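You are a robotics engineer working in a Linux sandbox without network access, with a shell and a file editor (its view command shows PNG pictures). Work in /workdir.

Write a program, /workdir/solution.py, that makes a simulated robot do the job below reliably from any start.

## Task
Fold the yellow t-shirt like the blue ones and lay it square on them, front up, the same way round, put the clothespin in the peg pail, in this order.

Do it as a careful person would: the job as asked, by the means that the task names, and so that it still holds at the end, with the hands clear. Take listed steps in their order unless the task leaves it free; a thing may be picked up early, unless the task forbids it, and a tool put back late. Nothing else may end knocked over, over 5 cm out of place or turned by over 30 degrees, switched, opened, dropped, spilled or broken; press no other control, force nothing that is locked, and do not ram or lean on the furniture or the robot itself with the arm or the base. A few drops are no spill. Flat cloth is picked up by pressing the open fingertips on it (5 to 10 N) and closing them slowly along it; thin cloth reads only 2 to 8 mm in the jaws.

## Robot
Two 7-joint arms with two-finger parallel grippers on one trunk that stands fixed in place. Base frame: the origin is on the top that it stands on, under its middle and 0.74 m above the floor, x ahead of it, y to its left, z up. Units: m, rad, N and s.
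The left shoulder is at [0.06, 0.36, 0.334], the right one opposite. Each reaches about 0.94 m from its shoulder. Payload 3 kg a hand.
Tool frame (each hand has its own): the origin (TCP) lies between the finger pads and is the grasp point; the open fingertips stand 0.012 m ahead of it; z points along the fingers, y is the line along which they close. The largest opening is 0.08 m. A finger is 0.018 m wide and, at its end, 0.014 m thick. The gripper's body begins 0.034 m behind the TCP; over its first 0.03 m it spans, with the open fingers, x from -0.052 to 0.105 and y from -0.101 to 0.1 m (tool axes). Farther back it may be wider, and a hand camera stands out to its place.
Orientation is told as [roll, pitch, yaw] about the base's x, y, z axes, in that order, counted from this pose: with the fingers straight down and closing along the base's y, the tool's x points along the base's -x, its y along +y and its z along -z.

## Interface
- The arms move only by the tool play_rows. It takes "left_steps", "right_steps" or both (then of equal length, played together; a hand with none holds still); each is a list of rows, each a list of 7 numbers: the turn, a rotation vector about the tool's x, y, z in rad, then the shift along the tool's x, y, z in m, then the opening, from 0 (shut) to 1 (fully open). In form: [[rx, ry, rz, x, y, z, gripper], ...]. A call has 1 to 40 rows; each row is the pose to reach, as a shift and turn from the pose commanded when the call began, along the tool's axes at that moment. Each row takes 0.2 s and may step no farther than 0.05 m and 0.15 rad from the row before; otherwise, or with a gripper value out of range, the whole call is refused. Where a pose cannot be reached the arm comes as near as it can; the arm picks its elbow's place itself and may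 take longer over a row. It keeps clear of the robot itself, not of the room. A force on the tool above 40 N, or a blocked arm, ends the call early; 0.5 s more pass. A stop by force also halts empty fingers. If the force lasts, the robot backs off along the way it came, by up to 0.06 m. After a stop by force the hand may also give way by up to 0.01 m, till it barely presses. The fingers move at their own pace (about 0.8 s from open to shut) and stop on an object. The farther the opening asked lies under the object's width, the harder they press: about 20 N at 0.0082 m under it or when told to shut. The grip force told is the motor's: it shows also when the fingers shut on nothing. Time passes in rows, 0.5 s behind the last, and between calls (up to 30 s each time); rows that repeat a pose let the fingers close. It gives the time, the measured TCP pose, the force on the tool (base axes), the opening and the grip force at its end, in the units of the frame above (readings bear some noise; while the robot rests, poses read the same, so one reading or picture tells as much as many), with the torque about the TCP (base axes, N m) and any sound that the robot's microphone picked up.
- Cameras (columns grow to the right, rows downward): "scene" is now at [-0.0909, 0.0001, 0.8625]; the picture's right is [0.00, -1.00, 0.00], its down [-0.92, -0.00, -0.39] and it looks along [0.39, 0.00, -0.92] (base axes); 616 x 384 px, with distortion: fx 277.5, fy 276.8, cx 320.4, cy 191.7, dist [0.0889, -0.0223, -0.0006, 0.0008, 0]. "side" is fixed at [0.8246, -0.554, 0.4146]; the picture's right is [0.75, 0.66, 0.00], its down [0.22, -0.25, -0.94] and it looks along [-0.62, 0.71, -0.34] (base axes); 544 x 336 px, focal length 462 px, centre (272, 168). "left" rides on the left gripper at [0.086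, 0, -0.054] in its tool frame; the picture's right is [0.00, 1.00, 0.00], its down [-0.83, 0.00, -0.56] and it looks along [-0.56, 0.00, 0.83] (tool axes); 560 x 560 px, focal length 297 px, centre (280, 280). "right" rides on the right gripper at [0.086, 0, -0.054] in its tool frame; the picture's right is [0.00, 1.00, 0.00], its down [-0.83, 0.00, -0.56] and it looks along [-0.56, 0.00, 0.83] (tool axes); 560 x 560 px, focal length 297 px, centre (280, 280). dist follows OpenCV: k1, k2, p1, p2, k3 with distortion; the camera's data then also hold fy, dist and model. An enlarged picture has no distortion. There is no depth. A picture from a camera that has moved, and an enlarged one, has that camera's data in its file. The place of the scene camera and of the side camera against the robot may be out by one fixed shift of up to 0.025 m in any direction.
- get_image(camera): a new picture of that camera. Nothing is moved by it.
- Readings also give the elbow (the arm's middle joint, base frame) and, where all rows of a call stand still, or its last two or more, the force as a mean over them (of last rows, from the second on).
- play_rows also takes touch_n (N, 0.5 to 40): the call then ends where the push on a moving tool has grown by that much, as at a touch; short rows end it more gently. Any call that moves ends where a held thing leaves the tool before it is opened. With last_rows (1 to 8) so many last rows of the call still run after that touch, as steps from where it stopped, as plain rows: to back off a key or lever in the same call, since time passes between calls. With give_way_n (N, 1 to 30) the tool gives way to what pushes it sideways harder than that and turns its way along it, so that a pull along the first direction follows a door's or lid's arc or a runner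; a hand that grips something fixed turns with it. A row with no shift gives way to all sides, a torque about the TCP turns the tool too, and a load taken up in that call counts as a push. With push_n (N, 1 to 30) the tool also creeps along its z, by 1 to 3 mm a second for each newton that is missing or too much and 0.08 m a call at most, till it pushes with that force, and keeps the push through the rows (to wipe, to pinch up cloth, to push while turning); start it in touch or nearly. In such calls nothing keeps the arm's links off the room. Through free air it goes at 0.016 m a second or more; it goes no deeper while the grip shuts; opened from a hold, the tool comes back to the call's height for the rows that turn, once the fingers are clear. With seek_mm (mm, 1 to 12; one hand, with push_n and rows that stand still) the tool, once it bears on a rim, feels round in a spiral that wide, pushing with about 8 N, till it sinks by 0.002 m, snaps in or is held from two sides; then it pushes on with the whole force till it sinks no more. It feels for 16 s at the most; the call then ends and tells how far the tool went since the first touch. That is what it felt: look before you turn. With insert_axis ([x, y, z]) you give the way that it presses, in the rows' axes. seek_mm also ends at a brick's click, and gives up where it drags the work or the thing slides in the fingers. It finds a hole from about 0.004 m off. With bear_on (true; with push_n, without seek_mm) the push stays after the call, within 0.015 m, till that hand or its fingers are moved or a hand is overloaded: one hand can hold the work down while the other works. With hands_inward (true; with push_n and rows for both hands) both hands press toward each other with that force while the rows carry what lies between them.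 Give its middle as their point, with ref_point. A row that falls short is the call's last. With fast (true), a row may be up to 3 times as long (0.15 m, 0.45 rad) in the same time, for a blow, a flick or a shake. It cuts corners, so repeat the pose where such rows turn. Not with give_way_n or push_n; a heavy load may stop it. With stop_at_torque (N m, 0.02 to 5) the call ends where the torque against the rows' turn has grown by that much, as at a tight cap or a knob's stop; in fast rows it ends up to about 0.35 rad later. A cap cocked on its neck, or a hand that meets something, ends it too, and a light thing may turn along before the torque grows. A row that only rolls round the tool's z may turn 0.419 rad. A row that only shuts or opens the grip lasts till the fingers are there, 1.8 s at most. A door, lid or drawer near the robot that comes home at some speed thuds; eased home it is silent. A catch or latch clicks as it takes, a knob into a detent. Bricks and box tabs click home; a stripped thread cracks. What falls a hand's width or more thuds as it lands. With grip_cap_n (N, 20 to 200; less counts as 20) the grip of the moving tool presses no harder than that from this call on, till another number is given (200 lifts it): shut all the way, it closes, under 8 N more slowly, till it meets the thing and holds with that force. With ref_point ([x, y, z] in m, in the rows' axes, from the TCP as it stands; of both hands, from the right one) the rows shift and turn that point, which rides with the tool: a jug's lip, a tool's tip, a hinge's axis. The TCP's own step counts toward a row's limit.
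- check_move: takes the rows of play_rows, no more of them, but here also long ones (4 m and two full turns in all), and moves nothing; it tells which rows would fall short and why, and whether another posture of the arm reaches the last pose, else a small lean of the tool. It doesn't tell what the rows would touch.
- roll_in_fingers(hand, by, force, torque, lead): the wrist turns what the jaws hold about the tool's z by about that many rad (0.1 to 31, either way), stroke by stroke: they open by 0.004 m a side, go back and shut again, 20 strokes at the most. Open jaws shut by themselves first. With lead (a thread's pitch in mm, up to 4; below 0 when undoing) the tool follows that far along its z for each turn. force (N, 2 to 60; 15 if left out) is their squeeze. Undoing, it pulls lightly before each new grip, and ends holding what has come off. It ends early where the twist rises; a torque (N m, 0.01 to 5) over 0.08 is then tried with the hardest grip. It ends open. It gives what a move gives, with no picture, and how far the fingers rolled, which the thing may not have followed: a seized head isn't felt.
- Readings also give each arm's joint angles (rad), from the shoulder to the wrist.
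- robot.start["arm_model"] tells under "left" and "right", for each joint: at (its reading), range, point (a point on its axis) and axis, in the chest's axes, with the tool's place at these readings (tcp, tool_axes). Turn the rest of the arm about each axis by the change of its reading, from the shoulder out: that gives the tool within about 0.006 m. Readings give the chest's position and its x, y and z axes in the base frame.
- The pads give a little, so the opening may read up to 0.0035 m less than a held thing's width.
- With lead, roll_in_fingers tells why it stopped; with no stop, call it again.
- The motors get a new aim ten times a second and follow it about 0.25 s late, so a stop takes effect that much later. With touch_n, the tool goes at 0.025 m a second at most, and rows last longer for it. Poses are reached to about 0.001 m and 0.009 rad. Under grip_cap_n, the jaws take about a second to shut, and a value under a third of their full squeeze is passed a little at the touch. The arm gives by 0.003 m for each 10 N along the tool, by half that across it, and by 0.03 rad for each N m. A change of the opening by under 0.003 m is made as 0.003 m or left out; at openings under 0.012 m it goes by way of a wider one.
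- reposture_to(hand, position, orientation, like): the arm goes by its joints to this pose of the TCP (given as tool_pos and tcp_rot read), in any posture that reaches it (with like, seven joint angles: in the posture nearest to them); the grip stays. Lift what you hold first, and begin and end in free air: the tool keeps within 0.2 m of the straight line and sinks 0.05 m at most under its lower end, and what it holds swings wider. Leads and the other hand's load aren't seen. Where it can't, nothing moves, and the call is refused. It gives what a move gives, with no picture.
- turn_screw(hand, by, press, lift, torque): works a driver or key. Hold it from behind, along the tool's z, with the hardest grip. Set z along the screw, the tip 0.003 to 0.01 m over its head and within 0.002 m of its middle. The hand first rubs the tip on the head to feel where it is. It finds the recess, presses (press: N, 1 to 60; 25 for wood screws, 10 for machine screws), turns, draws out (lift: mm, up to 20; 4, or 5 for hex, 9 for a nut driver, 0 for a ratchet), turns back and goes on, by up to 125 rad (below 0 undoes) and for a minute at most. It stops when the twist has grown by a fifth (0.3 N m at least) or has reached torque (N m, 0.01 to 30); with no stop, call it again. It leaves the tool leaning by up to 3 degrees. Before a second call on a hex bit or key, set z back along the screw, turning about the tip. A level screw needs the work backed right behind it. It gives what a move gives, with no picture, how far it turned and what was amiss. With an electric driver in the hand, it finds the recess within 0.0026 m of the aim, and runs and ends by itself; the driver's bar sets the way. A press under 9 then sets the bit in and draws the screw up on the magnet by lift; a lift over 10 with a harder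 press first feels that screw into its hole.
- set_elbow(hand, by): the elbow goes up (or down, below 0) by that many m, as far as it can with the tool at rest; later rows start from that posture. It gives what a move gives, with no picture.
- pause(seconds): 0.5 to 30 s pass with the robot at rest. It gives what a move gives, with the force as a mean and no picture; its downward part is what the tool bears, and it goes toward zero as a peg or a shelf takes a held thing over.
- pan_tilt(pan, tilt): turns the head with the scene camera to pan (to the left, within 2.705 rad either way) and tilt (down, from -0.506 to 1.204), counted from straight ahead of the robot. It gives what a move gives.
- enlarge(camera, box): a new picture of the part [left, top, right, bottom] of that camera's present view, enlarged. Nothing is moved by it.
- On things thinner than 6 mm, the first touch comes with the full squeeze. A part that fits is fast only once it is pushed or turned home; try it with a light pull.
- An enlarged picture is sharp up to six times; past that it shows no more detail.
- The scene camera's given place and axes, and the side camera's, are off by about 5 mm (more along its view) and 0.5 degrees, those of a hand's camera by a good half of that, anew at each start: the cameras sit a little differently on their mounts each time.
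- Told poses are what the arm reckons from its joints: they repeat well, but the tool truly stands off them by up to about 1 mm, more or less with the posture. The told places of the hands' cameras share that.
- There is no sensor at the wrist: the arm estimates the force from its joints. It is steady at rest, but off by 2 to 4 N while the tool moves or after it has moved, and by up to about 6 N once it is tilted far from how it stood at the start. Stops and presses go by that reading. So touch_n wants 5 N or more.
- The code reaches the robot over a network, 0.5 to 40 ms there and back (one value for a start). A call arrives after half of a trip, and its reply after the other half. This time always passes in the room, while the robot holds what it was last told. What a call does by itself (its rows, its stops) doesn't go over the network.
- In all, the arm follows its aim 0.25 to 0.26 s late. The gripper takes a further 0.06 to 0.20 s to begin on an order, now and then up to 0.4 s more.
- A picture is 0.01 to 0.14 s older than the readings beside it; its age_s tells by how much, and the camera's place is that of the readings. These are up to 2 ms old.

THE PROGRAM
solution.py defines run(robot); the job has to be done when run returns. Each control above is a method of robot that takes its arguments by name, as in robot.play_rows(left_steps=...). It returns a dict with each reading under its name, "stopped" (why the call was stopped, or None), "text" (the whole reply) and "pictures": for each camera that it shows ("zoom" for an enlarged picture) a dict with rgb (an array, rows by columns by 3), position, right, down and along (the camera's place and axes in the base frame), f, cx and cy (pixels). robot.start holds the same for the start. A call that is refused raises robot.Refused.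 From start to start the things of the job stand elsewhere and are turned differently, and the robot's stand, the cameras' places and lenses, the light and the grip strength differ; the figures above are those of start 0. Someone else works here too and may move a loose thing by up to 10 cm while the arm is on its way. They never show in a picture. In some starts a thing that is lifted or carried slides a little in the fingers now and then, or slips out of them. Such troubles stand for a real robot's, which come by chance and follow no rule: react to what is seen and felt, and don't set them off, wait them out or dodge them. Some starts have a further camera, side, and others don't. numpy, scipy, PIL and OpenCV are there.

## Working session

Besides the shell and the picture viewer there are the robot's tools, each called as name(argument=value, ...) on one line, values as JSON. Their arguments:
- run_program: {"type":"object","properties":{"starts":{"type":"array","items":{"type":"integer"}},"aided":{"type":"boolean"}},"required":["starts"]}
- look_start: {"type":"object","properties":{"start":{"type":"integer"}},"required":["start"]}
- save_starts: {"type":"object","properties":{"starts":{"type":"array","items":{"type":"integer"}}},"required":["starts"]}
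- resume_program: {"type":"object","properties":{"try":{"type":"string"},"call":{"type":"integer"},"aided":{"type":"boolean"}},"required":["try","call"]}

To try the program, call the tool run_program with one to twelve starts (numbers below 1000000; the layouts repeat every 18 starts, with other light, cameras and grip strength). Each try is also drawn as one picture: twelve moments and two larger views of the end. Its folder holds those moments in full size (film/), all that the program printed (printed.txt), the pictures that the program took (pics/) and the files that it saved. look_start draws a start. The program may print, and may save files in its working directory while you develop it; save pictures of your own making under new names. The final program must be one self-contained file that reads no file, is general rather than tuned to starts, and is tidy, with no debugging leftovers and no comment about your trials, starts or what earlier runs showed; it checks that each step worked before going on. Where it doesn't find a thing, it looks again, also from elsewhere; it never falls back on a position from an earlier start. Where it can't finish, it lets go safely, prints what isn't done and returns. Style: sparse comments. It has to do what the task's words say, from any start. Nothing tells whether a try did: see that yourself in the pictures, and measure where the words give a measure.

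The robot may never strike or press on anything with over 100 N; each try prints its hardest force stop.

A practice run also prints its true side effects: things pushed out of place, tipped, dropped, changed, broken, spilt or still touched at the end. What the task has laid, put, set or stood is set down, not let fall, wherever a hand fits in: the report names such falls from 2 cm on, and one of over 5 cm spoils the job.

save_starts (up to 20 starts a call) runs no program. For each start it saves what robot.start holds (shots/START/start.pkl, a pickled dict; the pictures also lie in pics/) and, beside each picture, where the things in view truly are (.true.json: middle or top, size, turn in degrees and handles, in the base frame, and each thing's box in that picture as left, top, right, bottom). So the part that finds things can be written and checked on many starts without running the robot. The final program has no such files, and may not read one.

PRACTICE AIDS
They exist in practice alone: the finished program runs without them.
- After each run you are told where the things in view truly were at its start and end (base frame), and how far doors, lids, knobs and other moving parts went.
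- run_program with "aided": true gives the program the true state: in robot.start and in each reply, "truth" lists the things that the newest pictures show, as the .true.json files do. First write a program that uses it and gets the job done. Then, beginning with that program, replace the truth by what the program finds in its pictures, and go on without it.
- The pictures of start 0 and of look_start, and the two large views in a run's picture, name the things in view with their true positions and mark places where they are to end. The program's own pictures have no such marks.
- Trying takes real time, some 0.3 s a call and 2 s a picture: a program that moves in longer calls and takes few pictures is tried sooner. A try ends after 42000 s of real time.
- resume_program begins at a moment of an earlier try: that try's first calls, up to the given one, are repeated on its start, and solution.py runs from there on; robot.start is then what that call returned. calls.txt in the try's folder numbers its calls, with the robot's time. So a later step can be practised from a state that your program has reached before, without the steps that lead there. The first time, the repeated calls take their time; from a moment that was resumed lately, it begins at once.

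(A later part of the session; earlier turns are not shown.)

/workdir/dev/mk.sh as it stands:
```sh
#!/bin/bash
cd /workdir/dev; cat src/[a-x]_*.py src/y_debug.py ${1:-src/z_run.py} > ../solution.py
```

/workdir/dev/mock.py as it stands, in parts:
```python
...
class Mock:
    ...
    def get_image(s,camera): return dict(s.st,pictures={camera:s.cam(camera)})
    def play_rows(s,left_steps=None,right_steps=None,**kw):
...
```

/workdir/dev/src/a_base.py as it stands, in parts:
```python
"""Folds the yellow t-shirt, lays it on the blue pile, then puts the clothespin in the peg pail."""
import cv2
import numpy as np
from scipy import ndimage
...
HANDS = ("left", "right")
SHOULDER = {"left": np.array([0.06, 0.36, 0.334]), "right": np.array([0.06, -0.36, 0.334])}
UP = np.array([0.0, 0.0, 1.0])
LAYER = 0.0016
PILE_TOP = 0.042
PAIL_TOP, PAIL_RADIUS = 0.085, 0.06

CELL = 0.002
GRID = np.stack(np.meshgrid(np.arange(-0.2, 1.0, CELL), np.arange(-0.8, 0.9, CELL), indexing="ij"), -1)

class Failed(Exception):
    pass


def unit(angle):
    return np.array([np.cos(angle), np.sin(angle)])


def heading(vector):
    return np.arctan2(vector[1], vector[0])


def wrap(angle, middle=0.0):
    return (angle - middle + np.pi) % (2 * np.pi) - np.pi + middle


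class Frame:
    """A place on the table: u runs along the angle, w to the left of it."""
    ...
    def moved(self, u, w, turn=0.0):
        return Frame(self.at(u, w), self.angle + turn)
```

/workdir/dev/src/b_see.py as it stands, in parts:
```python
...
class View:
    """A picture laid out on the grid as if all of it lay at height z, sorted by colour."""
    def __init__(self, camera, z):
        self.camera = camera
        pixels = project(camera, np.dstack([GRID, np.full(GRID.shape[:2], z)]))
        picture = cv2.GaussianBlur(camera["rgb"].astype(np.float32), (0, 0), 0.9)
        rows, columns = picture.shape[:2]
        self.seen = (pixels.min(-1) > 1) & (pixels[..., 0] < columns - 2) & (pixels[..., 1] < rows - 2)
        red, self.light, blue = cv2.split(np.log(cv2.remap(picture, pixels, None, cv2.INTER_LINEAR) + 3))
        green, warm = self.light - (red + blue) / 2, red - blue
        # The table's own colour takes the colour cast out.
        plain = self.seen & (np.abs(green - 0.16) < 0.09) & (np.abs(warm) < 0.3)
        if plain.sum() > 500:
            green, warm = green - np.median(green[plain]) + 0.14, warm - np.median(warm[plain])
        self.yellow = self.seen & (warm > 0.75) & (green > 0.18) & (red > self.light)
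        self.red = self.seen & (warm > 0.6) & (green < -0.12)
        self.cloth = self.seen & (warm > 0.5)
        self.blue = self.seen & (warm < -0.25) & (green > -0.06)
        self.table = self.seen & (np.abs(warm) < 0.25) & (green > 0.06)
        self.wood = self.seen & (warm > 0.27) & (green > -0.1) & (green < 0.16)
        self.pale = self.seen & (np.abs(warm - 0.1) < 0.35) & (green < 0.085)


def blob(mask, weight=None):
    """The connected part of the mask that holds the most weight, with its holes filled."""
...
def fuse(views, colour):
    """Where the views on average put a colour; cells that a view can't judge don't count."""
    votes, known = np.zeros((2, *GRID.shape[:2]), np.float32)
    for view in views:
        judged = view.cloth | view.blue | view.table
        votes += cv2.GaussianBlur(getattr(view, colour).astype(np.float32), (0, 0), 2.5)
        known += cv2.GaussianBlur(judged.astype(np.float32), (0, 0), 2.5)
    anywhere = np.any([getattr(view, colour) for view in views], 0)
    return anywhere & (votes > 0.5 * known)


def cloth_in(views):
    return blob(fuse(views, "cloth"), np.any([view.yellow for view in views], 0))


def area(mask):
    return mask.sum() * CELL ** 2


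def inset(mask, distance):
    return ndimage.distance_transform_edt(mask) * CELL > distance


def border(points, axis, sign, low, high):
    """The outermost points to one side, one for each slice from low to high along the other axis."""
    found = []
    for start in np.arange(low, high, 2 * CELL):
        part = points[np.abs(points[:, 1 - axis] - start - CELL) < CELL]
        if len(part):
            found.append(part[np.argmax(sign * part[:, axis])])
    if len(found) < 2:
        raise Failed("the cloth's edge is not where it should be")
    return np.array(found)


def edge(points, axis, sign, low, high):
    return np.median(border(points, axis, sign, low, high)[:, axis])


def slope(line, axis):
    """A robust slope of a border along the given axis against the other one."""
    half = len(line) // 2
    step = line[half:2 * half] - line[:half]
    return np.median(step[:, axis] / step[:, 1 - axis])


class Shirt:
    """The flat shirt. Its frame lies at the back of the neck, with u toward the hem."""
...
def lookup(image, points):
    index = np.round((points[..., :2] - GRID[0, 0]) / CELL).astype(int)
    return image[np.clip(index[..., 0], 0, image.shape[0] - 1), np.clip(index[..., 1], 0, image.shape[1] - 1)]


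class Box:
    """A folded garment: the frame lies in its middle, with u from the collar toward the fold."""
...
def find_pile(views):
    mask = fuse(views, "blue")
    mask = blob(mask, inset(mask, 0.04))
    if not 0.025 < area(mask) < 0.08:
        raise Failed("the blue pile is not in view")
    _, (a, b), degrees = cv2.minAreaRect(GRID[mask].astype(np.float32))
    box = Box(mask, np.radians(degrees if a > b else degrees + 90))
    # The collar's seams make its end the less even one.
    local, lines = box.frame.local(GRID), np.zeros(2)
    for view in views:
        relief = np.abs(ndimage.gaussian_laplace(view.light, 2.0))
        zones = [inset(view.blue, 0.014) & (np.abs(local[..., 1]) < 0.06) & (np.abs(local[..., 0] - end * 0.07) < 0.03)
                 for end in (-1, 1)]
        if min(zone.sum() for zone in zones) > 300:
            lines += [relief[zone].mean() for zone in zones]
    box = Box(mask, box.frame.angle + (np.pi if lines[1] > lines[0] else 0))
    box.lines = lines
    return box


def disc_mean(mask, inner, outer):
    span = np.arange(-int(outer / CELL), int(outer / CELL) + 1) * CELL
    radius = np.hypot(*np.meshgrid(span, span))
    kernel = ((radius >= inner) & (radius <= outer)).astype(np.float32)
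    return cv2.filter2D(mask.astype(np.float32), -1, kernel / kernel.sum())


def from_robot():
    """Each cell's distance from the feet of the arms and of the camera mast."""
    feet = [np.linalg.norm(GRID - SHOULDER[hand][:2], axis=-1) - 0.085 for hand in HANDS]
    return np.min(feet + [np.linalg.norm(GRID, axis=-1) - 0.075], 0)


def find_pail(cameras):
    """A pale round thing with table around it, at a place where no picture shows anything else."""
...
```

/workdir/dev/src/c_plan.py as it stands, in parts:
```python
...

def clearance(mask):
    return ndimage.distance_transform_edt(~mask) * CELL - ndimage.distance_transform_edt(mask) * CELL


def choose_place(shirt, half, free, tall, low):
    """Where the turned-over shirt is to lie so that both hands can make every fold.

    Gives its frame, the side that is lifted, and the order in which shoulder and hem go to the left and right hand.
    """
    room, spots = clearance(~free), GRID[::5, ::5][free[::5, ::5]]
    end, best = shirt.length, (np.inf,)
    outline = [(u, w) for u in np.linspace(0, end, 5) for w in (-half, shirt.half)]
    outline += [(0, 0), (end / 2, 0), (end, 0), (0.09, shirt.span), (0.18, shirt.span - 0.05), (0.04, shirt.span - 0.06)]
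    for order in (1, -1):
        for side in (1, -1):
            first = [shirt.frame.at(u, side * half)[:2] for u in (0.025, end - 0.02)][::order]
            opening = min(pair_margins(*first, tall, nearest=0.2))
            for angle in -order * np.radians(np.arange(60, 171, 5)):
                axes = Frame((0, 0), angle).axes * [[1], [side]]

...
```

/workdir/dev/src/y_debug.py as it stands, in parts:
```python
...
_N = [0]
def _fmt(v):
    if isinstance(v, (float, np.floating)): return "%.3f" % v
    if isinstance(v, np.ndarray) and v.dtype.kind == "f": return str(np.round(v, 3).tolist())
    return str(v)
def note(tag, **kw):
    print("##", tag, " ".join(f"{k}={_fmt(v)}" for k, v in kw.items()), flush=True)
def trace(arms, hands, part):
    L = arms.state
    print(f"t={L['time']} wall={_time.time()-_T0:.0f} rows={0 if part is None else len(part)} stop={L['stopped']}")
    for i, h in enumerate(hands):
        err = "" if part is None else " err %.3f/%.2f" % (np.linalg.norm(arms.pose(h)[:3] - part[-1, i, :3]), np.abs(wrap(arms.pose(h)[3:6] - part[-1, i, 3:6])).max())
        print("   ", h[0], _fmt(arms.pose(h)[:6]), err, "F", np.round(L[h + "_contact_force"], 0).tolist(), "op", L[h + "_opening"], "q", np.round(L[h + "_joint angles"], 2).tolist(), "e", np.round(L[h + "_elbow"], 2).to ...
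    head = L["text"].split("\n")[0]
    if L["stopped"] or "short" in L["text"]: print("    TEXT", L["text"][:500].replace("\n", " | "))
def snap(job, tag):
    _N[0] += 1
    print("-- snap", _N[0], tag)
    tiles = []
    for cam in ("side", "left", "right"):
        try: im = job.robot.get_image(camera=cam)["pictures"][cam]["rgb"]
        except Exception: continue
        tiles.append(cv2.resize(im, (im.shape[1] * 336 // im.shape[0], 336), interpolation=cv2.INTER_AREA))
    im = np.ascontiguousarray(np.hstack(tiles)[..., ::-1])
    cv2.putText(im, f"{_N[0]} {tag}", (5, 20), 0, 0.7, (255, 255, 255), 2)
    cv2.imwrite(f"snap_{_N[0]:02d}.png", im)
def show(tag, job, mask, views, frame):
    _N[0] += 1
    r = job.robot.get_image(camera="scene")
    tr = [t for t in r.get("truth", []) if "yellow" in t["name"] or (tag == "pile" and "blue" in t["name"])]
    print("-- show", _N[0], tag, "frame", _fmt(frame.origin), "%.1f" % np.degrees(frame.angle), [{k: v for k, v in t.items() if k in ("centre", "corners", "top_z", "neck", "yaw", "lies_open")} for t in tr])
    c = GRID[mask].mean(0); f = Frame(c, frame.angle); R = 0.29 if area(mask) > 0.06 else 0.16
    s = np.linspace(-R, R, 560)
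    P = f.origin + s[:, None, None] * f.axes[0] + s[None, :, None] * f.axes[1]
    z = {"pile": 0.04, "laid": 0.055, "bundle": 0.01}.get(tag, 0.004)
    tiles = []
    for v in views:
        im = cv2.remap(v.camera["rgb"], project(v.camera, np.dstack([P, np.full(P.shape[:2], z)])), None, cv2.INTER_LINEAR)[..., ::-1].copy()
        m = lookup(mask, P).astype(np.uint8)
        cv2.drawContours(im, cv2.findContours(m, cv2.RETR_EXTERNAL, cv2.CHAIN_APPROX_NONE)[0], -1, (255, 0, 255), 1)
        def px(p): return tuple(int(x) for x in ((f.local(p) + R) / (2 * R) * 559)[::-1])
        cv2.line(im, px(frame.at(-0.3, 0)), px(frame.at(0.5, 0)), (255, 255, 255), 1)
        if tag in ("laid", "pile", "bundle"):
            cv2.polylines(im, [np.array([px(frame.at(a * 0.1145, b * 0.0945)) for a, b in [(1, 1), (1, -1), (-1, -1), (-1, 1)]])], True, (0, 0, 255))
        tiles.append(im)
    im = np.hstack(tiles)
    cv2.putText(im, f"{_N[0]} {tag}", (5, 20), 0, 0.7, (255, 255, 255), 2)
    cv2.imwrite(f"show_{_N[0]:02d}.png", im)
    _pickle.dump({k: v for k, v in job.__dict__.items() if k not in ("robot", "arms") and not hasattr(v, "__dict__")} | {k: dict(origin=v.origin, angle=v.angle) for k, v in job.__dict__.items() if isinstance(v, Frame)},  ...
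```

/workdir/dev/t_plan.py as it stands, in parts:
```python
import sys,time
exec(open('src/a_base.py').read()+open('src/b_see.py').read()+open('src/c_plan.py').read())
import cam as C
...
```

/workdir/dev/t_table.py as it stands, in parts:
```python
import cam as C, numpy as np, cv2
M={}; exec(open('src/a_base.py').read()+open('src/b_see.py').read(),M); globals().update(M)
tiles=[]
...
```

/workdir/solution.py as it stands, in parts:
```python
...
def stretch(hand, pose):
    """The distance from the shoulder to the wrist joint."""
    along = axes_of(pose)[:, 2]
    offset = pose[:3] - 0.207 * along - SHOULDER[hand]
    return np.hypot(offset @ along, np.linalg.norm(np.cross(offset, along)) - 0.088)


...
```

View /workdir/pics/sheet.png

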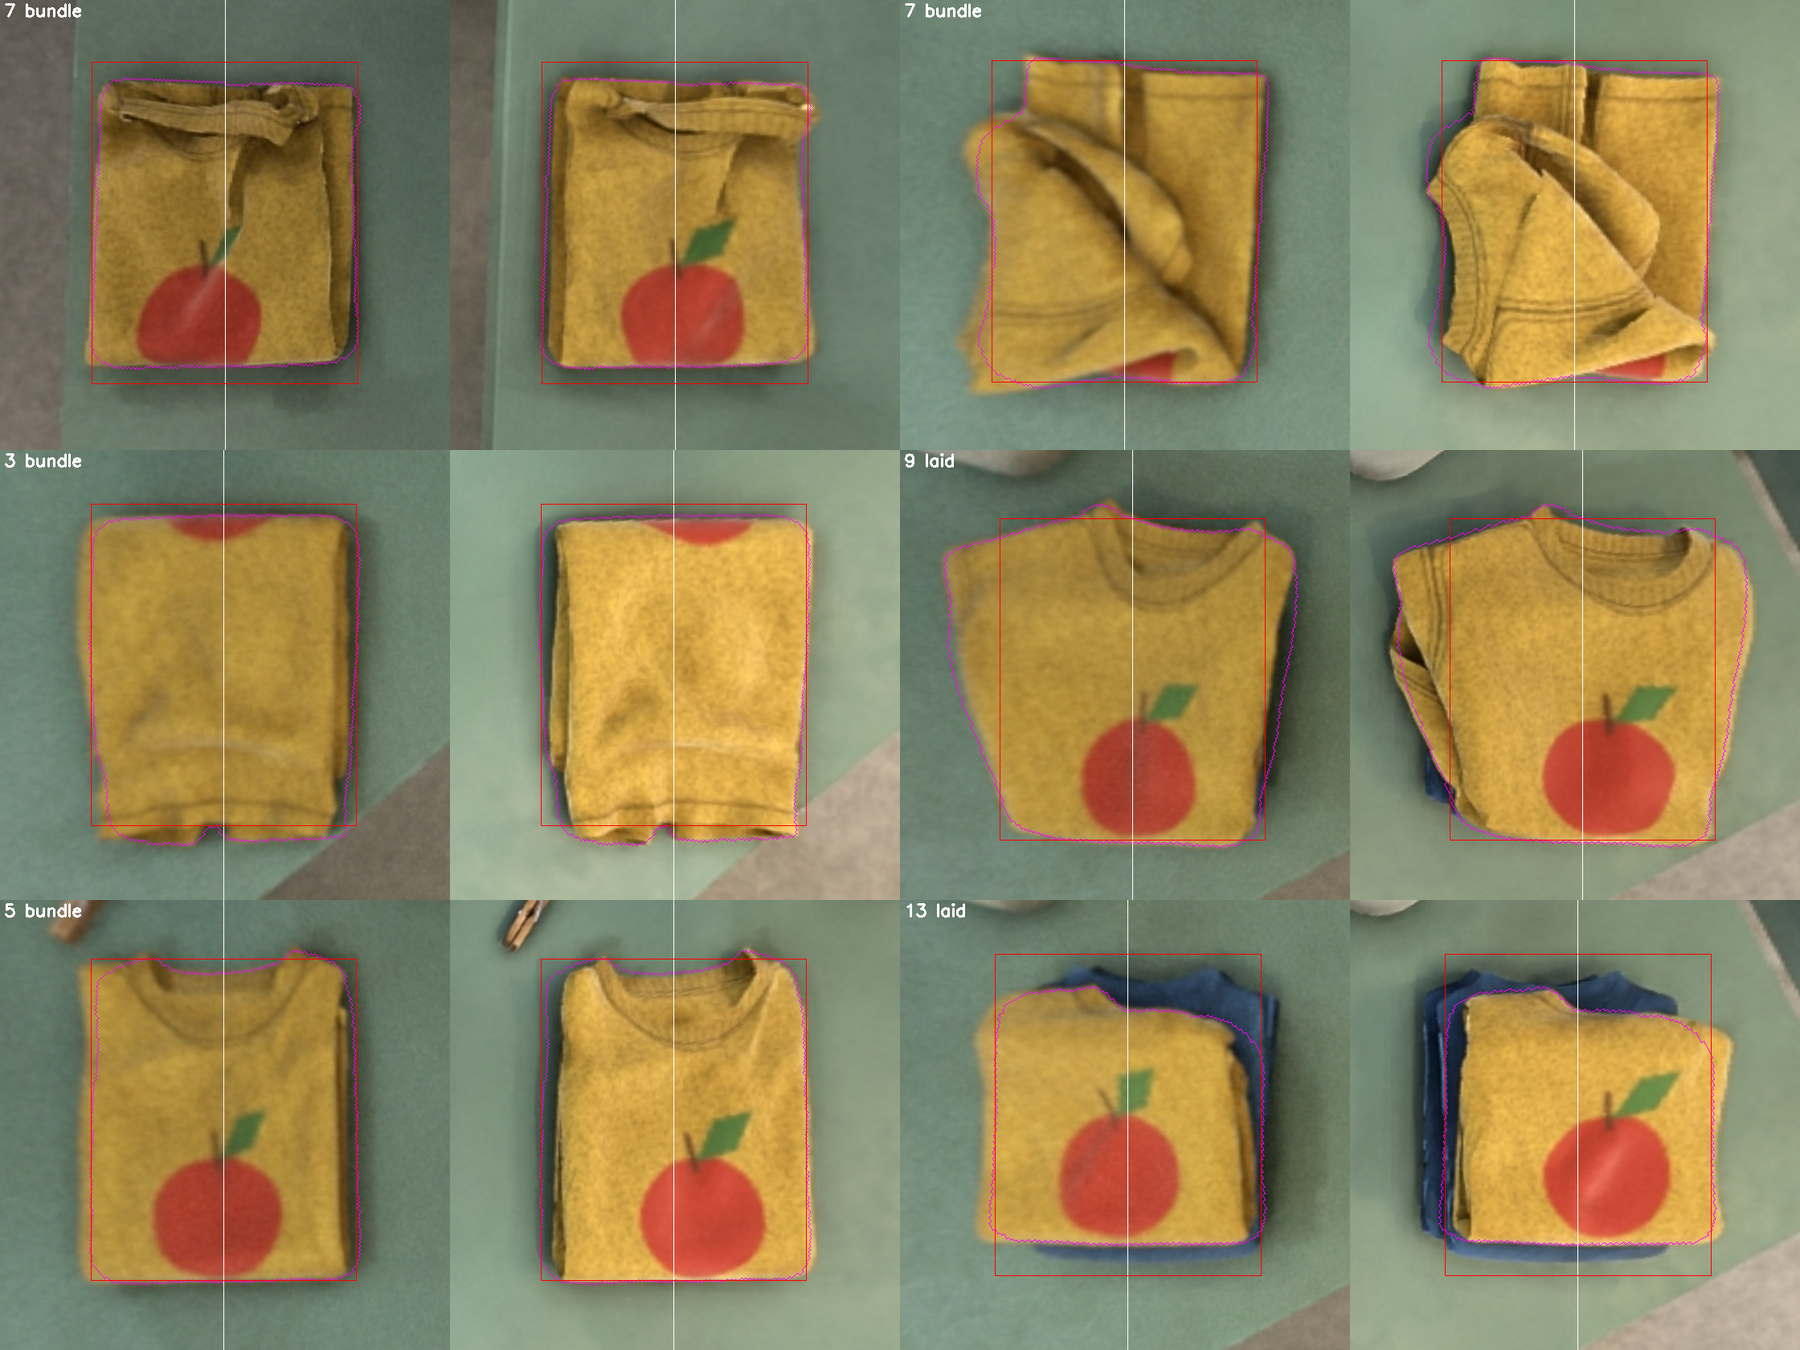

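```bash
cd /workdir/dev; mkdir -p old && cp src/*.py old/ && mv src/z_exp.py src/z_pin0.py src/z_pin1.py old/
python - <<'EOF'
import re
p='src/a_base.py'; s=open(p).read()
s=s.replace('import cv2\n','import itertools\n\nimport cv2\n')
s=s.replace('''LAYER = 0.0016
PILE_TOP = 0.042
PAIL_TOP, PAIL_RADIUS = 0.085, 0.06
''','''JAWS = 0.08
TABLE_DEPTH = 0.755
PILE_TOP = 0.042
PAIL_TOP, PAIL_RADIUS = 0.085, 0.06
PIN_LENGTH = 0.072
HALF = 0.091  # from the shirt's middle to each side fold
''')
s=s.replace('''class Failed(Exception):
    pass
''','''class Failed(Exception):
    """A step that didn't work; another try may."""
''')
open(p,'w').write(s)

p='src/b_see.py'; s=open(p).read()
s=s.replace("self.table = self.seen & (np.abs(warm) < 0.25) & (green > 0.06)","self.table = self.seen & (np.abs(warm) < 0.25) & (green > 0.06) & (green < 0.4)")
s=s.replace("judged = view.cloth | view.blue | view.table\n","judged = getattr(view, colour) | view.blue | view.table\n")
s=s.replace('''def border(points''','''def clearance(mask):
    return (ndimage.distance_transform_edt(~mask) - ndimage.distance_transform_edt(mask)) * CELL


def distance_from(point):
    return np.linalg.norm(GRID - point[:2], axis=-1)


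def has_moved(mask, views, colour):
    """Whether the views show the colour well outside the mask, or the table well inside it."""
    outside, stray = clearance(mask), 0.0
    for view in views:
        wrong = getattr(view, colour) & (outside > 0.014) & (outside < 0.1) | view.table & (outside < -0.014)
        stray += area(ndimage.binary_opening(wrong & (distance_from(view.camera["position"]) < 0.28)))
    note("moved?", stray=stray * 1e4)
    return stray > 0.001


def border(points''')
s=s.replace('''    box = Box(mask, box.frame.angle + (np.pi if lines[1] > lines[0] else 0))
    box.lines = lines
    return box
''','''    note("pile", lines=lines * 100)
    return Box(mask, box.frame.angle + (np.pi if lines[1] > lines[0] else 0))


def find_table(mask, about):
    """A frame on the table's front edge, which is the longest straight border ahead; u points away from the wall."""
    rim, bins = GRID[mask & ~inset(mask, 1.5 * CELL)], np.arange(0.25, 1.0, 0.006)
    angles = about + np.radians(np.arange(-45, 45, 0.5))
    counts = np.array([np.histogram(rim @ unit(angle), bins)[0] for angle in angles])
    turn, index = np.unravel_index(np.argmax(counts), counts.shape)
    return Frame((bins[index] + 0.003) * unit(angles[turn]), angles[turn])
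''')
s=s.replace('''    feet = [np.linalg.norm(GRID - SHOULDER[hand][:2], axis=-1) - 0.085 for hand in HANDS]
    return np.min(feet + [np.linalg.norm(GRID, axis=-1) - 0.075], 0)''','''    return np.min([distance_from(SHOULDER[hand]) - 0.085 for hand in HANDS] + [distance_from(np.zeros(2)) - 0.075], 0)''')
s+='''

def find_rim(camera, near):
    """The pail's middle in a picture from close above it."""
    view = View(camera, PAIL_TOP)
    known = view.table | view.yellow | view.blue
    inside = disc_mean(view.pale, PAIL_RADIUS - 0.012, PAIL_RADIUS - 0.002) - 2 * disc_mean(view.table, 0, PAIL_RADIUS - 0.002)
    around = disc_mean(known, PAIL_RADIUS + 0.002, PAIL_RADIUS + 0.012)
    score = np.where((distance_from(near) < 0.14) & (inside > 0.4) & (around > 0.35), inside + around, 0)
    best = np.unravel_index(np.argmax(score), score.shape)
    note("rim", at=GRID[best], inside=inside[best], around=around[best])
    return GRID[best] if score[best] > 1 else None


def find_pin(camera, allowed):
    """A wooden thing of the clothespin's size with table around it, as a frame along it."""
    view = View(camera, 0.007)
    labels, count = ndimage.label(ndimage.binary_closing(view.wood | view.cloth, iterations=2))
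    sizes, found = np.bincount(labels.ravel(), minlength=count + 1) * CELL ** 2, []
    for label in np.flatnonzero((sizes > 0.0004) & (sizes < 0.002)):
        mask = labels == label
        middle, sides, degrees = cv2.minAreaRect(GRID[mask].astype(np.float32))
        ring = ndimage.binary_dilation(mask, iterations=7) & ~ndimage.binary_dilation(mask, iterations=3)
        misfit = abs(max(sides) - PIN_LENGTH) / 0.016 + max(0.0, min(sides) - 0.016) / 0.014
        note("pin?", at=np.array(middle), sides=np.array(sides), ring=view.table[ring].mean(), allowed=allowed[mask].mean())
        if misfit < 1 and view.table[ring].mean() > 0.6 and allowed[mask].all():
            found.append((misfit, Frame(middle, np.radians(degrees if sides[0] > sides[1] else degrees + 90))))
    return min(found, key=lambda one: one[0])[1] if found else None
'''
open(p,'w').write(s)

p='src/c_plan.py'; s=open(p).read()
s=s.replace('''def clearance(mask):
    return ndimage.distance_transform_edt(~mask) * CELL - ndimage.distance_transform_edt(mask) * CELL


''','')
s=s.replace('choose_place(shirt, half, free','choose_place(shirt, free')
s=re.sub(r'(?<![.\w])half(?!\w)','HALF',s)
s=s.replace('(HALF - 0.022)','(HALF - 0.02)')
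open(p,'w').write(s)
EOF
cat > src/d_arms.py <<'EOF'


# Moving. A pose is [x, y, z, roll, pitch, yaw, opening]; a pitch above 0 leans the wrist away from the hand's camera.

def axes_of(pose):
    return Rotation.from_euler("xyz", pose[..., 3:6]).as_matrix() * [-1.0, 1.0, -1.0]


def from_foot(hand, point):
    return point[:2] - SHOULDER[hand][:2]


def pose_at(hand, point, yaw, pitch=0.0, opening=0.0, roll=0.0):
    """The yaw is counted so that the way to it stays within the last joint's range."""
    middle = heading(from_foot(hand, point)) + (-0.8 if hand == "left" else 0.8)
    return np.array([*point, roll, pitch, wrap(yaw, middle), opening])


def overreach(hand, pose):
    """How far the wrist joint lies beyond the arm's reach, or (below 0) too close to the shoulder."""
    along = axes_of(pose)[..., 2]
    offset = pose[..., :3] - 0.207 * along - SHOULDER[hand]
    length = np.hypot(np.sum(offset * along, -1), np.linalg.norm(np.cross(offset, along), axis=-1) - 0.088)
    return length - np.clip(length, 0.236, 0.705)


def leaned(hand, pose, pitches=(-0.3, 0.6), rolls=(0.0, 0.0)):
    """The pose, leaned as little as the arm's reach demands."""
    tries = np.tile(pose, (1 + 11 * 31, 1))
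    tries[1:, 3:5] = list(itertools.product(np.linspace(*rolls, 11), np.linspace(*pitches, 31)))
    return tries[np.argmin(50 * np.abs(overreach(hand, tries)) + np.sum((tries - pose) ** 2, 1))]


def pair(left, right, axis=None, pitch=(0.0, 0.0), opening=0.0):
    """Poses for both hands that close across the axis from the right to the left one, cameras outward."""
    axis = heading(left - right) if axis is None else axis
    return np.array([pose_at("left", left, axis + np.pi, pitch[0], opening),
                     pose_at("right", right, axis, pitch[1], opening)])


def shifted(poses, by, opening=None):
    poses = np.array(poses)
    poses[..., :3] += by
    if opening is not None:
        poses[..., 6] = opening
    return poses


def within_reach(poses, near=0.31, hands=HANDS):
    """The poses shifted alike until none is close to its arm's foot, folded up or at full stretch."""
    for _ in range(8):
        for index, hand in enumerate(hands):
            offset, beyond = from_foot(hand, poses[index]), overreach(hand, poses[index])
            push = -beyond if beyond > 0 else max(near - np.linalg.norm(offset), -beyond)
            poses = shifted(poses, np.append(push * unit(heading(offset)), 0))
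    return poses


def swing(start, goal):
    """The way between two pairs of poses on which the hands circle each other and keep off the arms' feet."""
    lines = [poses[0, :2] - poses[1, :2] for poses in (start, goal)]
    angles, lengths = [wrap(heading(line), np.pi / 2) for line in lines], np.linalg.norm(lines, axis=1)
    radii = [[np.linalg.norm(from_foot(hand, pose)) for hand, pose in zip(HANDS, poses)] for poses in (start, goal)]
    count, way = 2 + int(max(abs(angles[1] - angles[0]) / 0.25, np.abs(goal - start)[:, :2].max() / 0.08)), []
    for share in np.linspace(0, 1, count + 1)[1:-1]:
        poses = start + share * (goal - start)
        arm = np.interp(share, (0, 1), lengths) / 2 * unit(np.interp(share, (0, 1), angles))
        poses[:, :2] = poses[:, :2].mean(0) + [arm, -arm]
        near = np.interp(share, (0, 0.3, 0.7, 1), (min(*radii[0], 0.33), 0.33, 0.33, min(*radii[1], 0.33)))
        way.append(within_reach(poses, near))
    return way + [goal]


class Arms:
    """A way is a list of points to go through, each of them a pose for every hand named."""

    def __init__(self, robot):
        self.robot, self.state = robot, robot.start
        self.opening = {hand: min(JAWS, self.state[hand + "_opening"]) for hand in HANDS}

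    def pose(self, hand):
        roll, pitch, yaw = self.state[hand + "_tcp_rot"]
        return pose_at(hand, np.array(self.state[hand + "_tool_pos"]), yaw, pitch, self.opening[hand], roll)

    def poses(self, hands=HANDS):
        return np.array([self.pose(hand) for hand in hands])

    def holds(self, hand, thickness):
        return self.opening[hand] == 0 and self.state[hand + "_opening"] > thickness

    def picture(self, camera):
        return self.robot.get_image(camera=camera)["pictures"][camera]

    def views(self, z):
        return [View(self.picture(hand), z) for hand in HANDS]

    def filled(self, way, hands, step=0.045, turn=0.12):
        dense = [self.poses(hands)]
        for goal in np.reshape(way, (len(way), len(hands), 7)):
            start = dense[-1]
            change = goal - start
            count = max(np.linalg.norm(change[:, :3], axis=1).max() / step, np.abs(change[:, 3:6]).sum(1).max() / turn)
            for share in np.linspace(0, 1, int(np.ceil(max(count - 0.05, 1))) + 1)[1:]:
                dense.append(np.column_stack([(start + share * change)[:, :6], goal[:, 6]]))
        return np.array(dense[1:])

    def rows(self, dense, hands):
        steps = {}
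        for hand, poses in zip(hands, dense.swapaxes(0, 1)):
            start = self.pose(hand)
            axes = axes_of(start)
            turns = Rotation.from_matrix(axes.T @ axes_of(poses)).as_rotvec()
            grips = np.clip(poses[:, 6] / JAWS, 0, 1)
            steps[hand + "_steps"] = np.column_stack([turns, (poses[:, :3] - start[:3]) @ axes, grips]).tolist()
        return steps

    def reaches(self, way, hands=HANDS):
        dense = self.filled(way, hands, 0.08, 0.3)
        dense = dense[np.linspace(0, len(dense) - 1, min(len(dense), 40)).round().astype(int)]
        try:
            text = self.robot.check_move(**self.rows(dense, hands))["text"]
        except self.robot.Refused as refusal:
            note("check refused", text=refusal)
            return False
        note("check", text=text[:170])
        return "fall short" not in text

    def go(self, way, hands=HANDS, step=0.045, slack=0.05, **options):
        dense = self.filled(way, hands, step)
        while len(dense):
            part, dense = dense[:40], dense[40:]
            self.state = self.robot.play_rows(**self.rows(part, hands), **options)
            self.opening.update(zip(hands, part[-1, :, 6]))
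            trace(self, hands, part)
            if self.state["stopped"]:
                raise Failed(f"a move was stopped: {self.state['stopped']}")
            if np.linalg.norm(self.poses(hands)[:, :3] - part[-1, :, :3], axis=1).max() > slack:
                raise Failed("a hand didn't get where it should")
            if len(dense):
                dense = self.filled(dense, hands, step)

    def travel(self, goal, **options):
        self.go(swing(self.poses(), goal), **options)

    def sweep(self, bearings, turn=0.0, hands=HANDS):
        """Raises the open hands and brings them round their arms' feet; with a turn of pi their cameras look back."""
        start = shifted(self.poses(hands), 0, 0.036)
        start[:, 2] = np.maximum(start[:, 2], 0.38)
        way = [within_reach(start, 0, hands)]
        for share in np.linspace(0.2, 1, 5):
            way.append([])
            for hand, pose, bearing in zip(hands, way[0], bearings):
                goal = pose_at(hand, np.append(SHOULDER[hand][:2] + 0.48 * unit(bearing), 0.38), bearing + turn, opening=0.036)
                offset, between = from_foot(hand, pose), pose + share * (goal - pose)
                radius, angle = (now + share * (then - now) for now, then in ((np.linalg.norm(offset), 0.48), (heading(offset), bearing)))
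                between[:2] = SHOULDER[hand][:2] + radius * unit(angle)
                way[-1].append(between)
        self.go(way, hands, slack=0.1)

    def look(self, place, axis, z):
        """Both hands' views of a place, from either side of it."""
        frame = Frame(place, wrap(axis, np.pi / 2))
        self.travel(within_reach(pair(frame.at(0.16, 0, 0.35), frame.at(-0.16, 0, 0.35), opening=0.036)), slack=0.1)
        return self.views(z)

    def pinch(self, force):
        """Presses the open fingertips on the cloth and closes them; a tilted hand sinks to keep its lower finger down."""
        steps = {}
        for hand, pose in zip(HANDS, self.poses()):
            sink, opening = float(abs(pose[3]) * pose[6] / 4), float(pose[6] / JAWS)
            steps[hand + "_steps"] = [[0, 0, 0, 0, 0, sink * (1 - share), opening * share] for share in (1, 1, 1, 1, 0.7, 0.4, 0.1, 0)]
        self.state = self.robot.play_rows(**steps, push_n=force)
        self.opening = dict.fromkeys(HANDS, 0.0)
        trace(self, HANDS, None)

    def let_go(self, outward, stages):
        """Opens while drawing the fingers off over the cloth's edge, which smooths it; a stage is (outward, up, opening)."""
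        poses = self.poses()
        way = [shifted(poses, np.append(ahead * outward, up), opening) for ahead, up, opening in stages]
        self.go(way + [within_reach(shifted(way[-1], 0.05 * UP), 0)], step=0.03)
EOF
cat > src/e_fold.py <<'EOF'


# The shirt

STANCES = (0.07, 0.28), (0.074, 0.31), (0.078, 0.34), (0.082, 0.37)  # half the hands' distance, and their lean apart
OPEN_SINGLE = (0, 0, 0.016), (0.012, 0.003, 0.032), (0.027, 0.02, 0.032)
OPEN_COLLAR = (0, 0, 0.02), (0.012, 0.003, 0.02), (0.035, 0.008, 0.02), (0.04, 0.03, 0.02)
OPEN_BUNDLE = (0, 0, 0.022), (0.016, 0.003, 0.045), (0.038, 0.02, 0.045)


def corner(mask, frame, direction, distance):
    """The point that lies farthest in the direction (u, w) and still the distance inside the cloth."""
    points = frame.local(GRID[inset(mask, distance)])
    reach = points @ direction
    return points[reach > reach.max() - 0.003 * np.linalg.norm(direction)].mean(0)


def side_by_side(frame, u, w, z, lean, tilt=0.0, opening=0.0):
    """Both hands closing along u and leaning apart; a tilt above 0 lowers the finger that is ahead."""
    u, z = np.broadcast_to(u, 2), np.broadcast_to(z, 2)
    poses = pair(frame.at(u[0], w[0], z[0]), frame.at(u[1], w[1], z[1]), frame.angle + np.pi / 2, (-lean, -lean), opening)
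    poses[:, 3] = -tilt, tilt
    return poses


class Folding:
    def __init__(self, arms, room):
        self.arms, self.room, self.force = arms, room, 7

    def first_reached(self, plans):
        """The first plan whose way, its first item, both arms can follow; failing that, the last."""
        for plan in plans:
            if self.arms.reaches(plan[0]):
                break
        return plan

    def approach(self, poses):
        self.arms.travel(within_reach(shifted(poses, 0.16 * UP), 0.3), slack=0.1)

    def take(self, poses, mask, z):
        """Comes down on the cloth, if it still lies as the mask has it, and pinches it with both hands."""
        arms = self.arms
        arms.go([within_reach(shifted(poses, height * UP), 0) for height in (0.09, 0.05)])
        if has_moved(mask, arms.views(z), "yellow"):
            raise Failed("the shirt was moved")
        arms.go([shifted(poses, height * UP) for height in (0.025, 0.008, 0)], slack=0.01)
        arms.pinch(self.force)
        snap(self, "pinched")
        if not all(arms.holds(hand, 0.0012) for hand in HANDS):
            self.force = 9
            raise Failed("a hand didn't get hold of the shirt")

    def ends(self, shoulder, hem, axis=None, pitch=(0.0, 0.0), opening=0.0):
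        """Poses for the hand at the shoulder and the hand at the hem."""
        axis = None if axis is None else axis + (np.pi if self.order == 1 else 0)
        poses = pair(*[shoulder, hem][::self.order], axis, pitch[::self.order], opening)
        return np.array([leaned(hand, pose) for hand, pose in zip(HANDS, poses)])

    def look_along(self, w, z):
        return self.arms.look(self.strip.at(self.length / 2, w), self.strip.angle + (np.pi if self.order == 1 else 0), z)

    def turn_over(self):
        """Lifts the shirt by one fold line, so that this side falls to its back, and lays it front down."""
        arms, room = self.arms, self.room
        shirt, mask, free = room.survey()
        strip, side, self.order = choose_place(shirt, free, room.obstacles(), clearance(room.pile.mask))
        self.strip, self.side, self.length = strip, side, shirt.length
        top = edge(shirt.points, 0, -1, side * HALF - 0.006, side * HALF + 0.006) + 0.02
        bottom = shirt.length - 0.02
        grasp = self.ends(shirt.frame.at(top, side * HALF, 0.019), shirt.frame.at(bottom, side * HALF, 0.019),
                          pitch=(0.15, 0.0), opening=0.036)
        grasp[:, 2] += 0.004 * np.abs(grasp[:, 4])
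        self.approach(grasp)
        self.take(grasp, mask, 0.003)

        def over(near, far, z):
            slack = bottom - top - np.sqrt((bottom - top) ** 2 - (near - far) ** 2)
            return self.ends(strip.at(top, side * near, z), strip.at(bottom - slack, side * far, z), pitch=grasp[::self.order, 4])

        held, inward = arms.poses(), np.append(-side * 0.02 * shirt.frame.axes[1], 0)
        lifted = [within_reach(shifted(held, inward + up * UP), near) for up, near in ((0.08, 0.25), (0.22, 0.3), (0.365, 0.31))]
        arms.go(lifted, step=0.04)
        arms.travel(over(shirt.span + 0.015, shirt.half + 0.04, 0.375), step=0.04)
        arms.go([over(shirt.span - 0.03, shirt.half + 0.04, 0.325), over(shirt.half + 0.025, shirt.half + 0.025, 0.28),
                 over(shirt.half - 0.025, shirt.half - 0.025, 0.24)], step=0.025)
        arms.go([over(0.02 - HALF, 0.02 - HALF, 0.045), over(-HALF - 0.005, -HALF - 0.005, 0.023)], step=0.03)
        arms.let_go(-side * strip.axes[1], OPEN_SINGLE)

    def fold_side(self):
        """Folds the other side and its sleeve over onto the back."""
        arms, side, length = self.arms, self.side, self.length
        views = self.look_along(side * 0.04, 0.003)
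        mask, strip = cloth_in(views), self.strip
        show("turned", self, mask, views, strip)
        if not 0.095 < area(mask) < 0.14 or min(area(view.red & mask) for view in views) > 0.001:
            raise Failed("the shirt doesn't lie front down with one side folded in")
        for _ in range(2):
            line = border(strip.local(GRID[mask]), 1, -side, 0.05, length - 0.03)
            strip = strip.moved(length / 2, np.median(line[:, 1]) + side * HALF, slope(line, 1)).moved(-length / 2, 0)
        self.strip = strip
        sleeve, hem = corner(mask, strip, np.array([0.15, side]), 0.02), corner(mask, strip, np.array([1, side]), 0.02)
        note("side", sleeve=sleeve, hem=hem, area=area(mask))
        grasp = self.ends(strip.at(*sleeve, 0.019), strip.at(*hem, 0.019), strip.angle, opening=0.034)
        self.approach(grasp)
        self.take(grasp, mask, 0.003)

        def at(point, turn):
            radius = side * point[1] - HALF
            reach = radius * np.cos(turn) + 0.012 * turn / np.pi
            return strip.at(point[0], side * (HALF + reach), 0.017 + 0.7 * radius * np.sin(turn) + 0.008 * turn / np.pi)

        turns = np.linspace(0, np.pi, 9)[1:]
        arms.go([self.ends(at(sleeve, turn), at(hem, turn), strip.angle, grasp[::self.order, 4]) for turn in turns], step=0.03)
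        arms.let_go(-side * strip.axes[1], OPEN_SINGLE)

    def fold_half(self):
        """Folds the collar's half onto the hem's."""
        arms = self.arms
        views = self.look_along(0, 0.005)
        mask, frame = cloth_in(views), self.strip.moved(self.length / 2, 0, np.pi)
        for _ in range(2):
            sides = [border(frame.local(GRID[mask]), 1, sign, -0.18, 0.18) for sign in (1, -1)]
            frame = frame.moved(0, np.mean([np.median(side[:, 1]) for side in sides]), np.mean([slope(side, 1) for side in sides]))
        show("strip", self, mask, views, frame)
        points = frame.local(GRID[mask])
        if not 0.75 < area(mask) / (2 * HALF * self.length) < 1.2:
            raise Failed("the shirt's sides aren't folded in")
        ends = points[:, 0].max(), points[:, 0].min()
        upper, lower = (np.mean([edge(points, 1, sign, low, low + 0.04) for sign in (1, -1)]) for low in (ends[0] - 0.07, ends[1] + 0.02))

        def plan(spread, lean):
            w = np.array([spread, -spread])
            start = np.array([edge(points, 0, 1, one - 0.01, one + 0.01) for one in upper + w]) - 0.024
            goal = np.array([edge(points, 0, -1, one - 0.01, one + 0.01) for one in lower + w]) + VAR["land"]
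            note("half", upper=upper, lower=lower, start=start, goal=goal, area=area(mask))
            way = [side_by_side(frame, start, upper + w, 0.022, lean, 0.1, 0.032)]
            for turn in np.linspace(0, np.pi, 11)[1:]:
                share = (1 - np.cos(turn)) / 2
                z = 0.018 + 0.3 * (start - goal).mean() * np.sin(turn) + 0.012 * share
                way.append(side_by_side(frame, start + share * (goal - start), upper + share * (lower - upper) + w, z, lean, 0.1 * (1 - share)))
            return way[:4] + [within_reach(poses, 0) for poses in way[4:-1]] + way[-1:],

        self.approach(plan(*STANCES[1])[0][0])
        way, = self.first_reached(plan(*stance) for stance in STANCES)
        self.take(way[0], mask, 0.005)
        arms.go(way[1:], step=0.035)
        snap(self, "half over")
        arms.let_go(-frame.axes[0], VAR["collar"])
        self.bundle = frame.moved(ends[1] + self.length / 4, 0)

    def laying(self, bundle, hang, spread, lean, skew, nearer):
        """The way from above the pile's far end to its collar end; a skew shortens the right hand's reach."""
        pile = self.room.pile.frame
        pile = Frame(pile.origin - nearer * unit(heading(from_foot("right", pile.origin))), pile.angle)
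        w = np.array([spread, -spread])
        drop = hang * np.cos(skew) + (bundle.width / 2 + w) * np.sin(skew)
        way = []
        for out, up in ((1, 1.25), (1, 1), (0.79, 0.87), (0.42, 0.55), (0.1, 0.22), (0, 0)):
            u, z = bundle.length / 2 - hang + out * drop * np.cos(skew), PILE_TOP + 0.014 + np.maximum(up * drop, VAR["height"])
            poses = side_by_side(pile, u, w - out * drop * np.sin(skew), z, lean, VAR["tilt"] * (1 - out))
            poses[:, 5] -= out * skew
            way.append([leaned(hand, pose, (-0.85, -lean), (-0.5, 0.5)) for hand, pose in zip(HANDS, poses)])
        return np.array(way)

    def lay_on_pile(self):
        """Lifts the folded shirt by all layers of its open end and lays it on the pile, the fold first."""
        arms, room = self.arms, self.room
        room.pile = find_pile(arms.look(room.pile.frame.origin, room.pile.frame.angle + np.pi / 2, PILE_TOP - 0.004))
        views = arms.look(self.bundle.origin, self.bundle.angle + np.pi / 2, 0.01)
        bundle = Box(cloth_in(views), self.bundle.angle)
        self.bundle = frame = bundle.frame
        show("bundle", self, bundle.mask, views, frame)
        note("bundle", length=bundle.length, width=bundle.width)
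        if abs(bundle.length - room.pile.length) > 0.05 or abs(bundle.width - room.pile.width) > 0.04:
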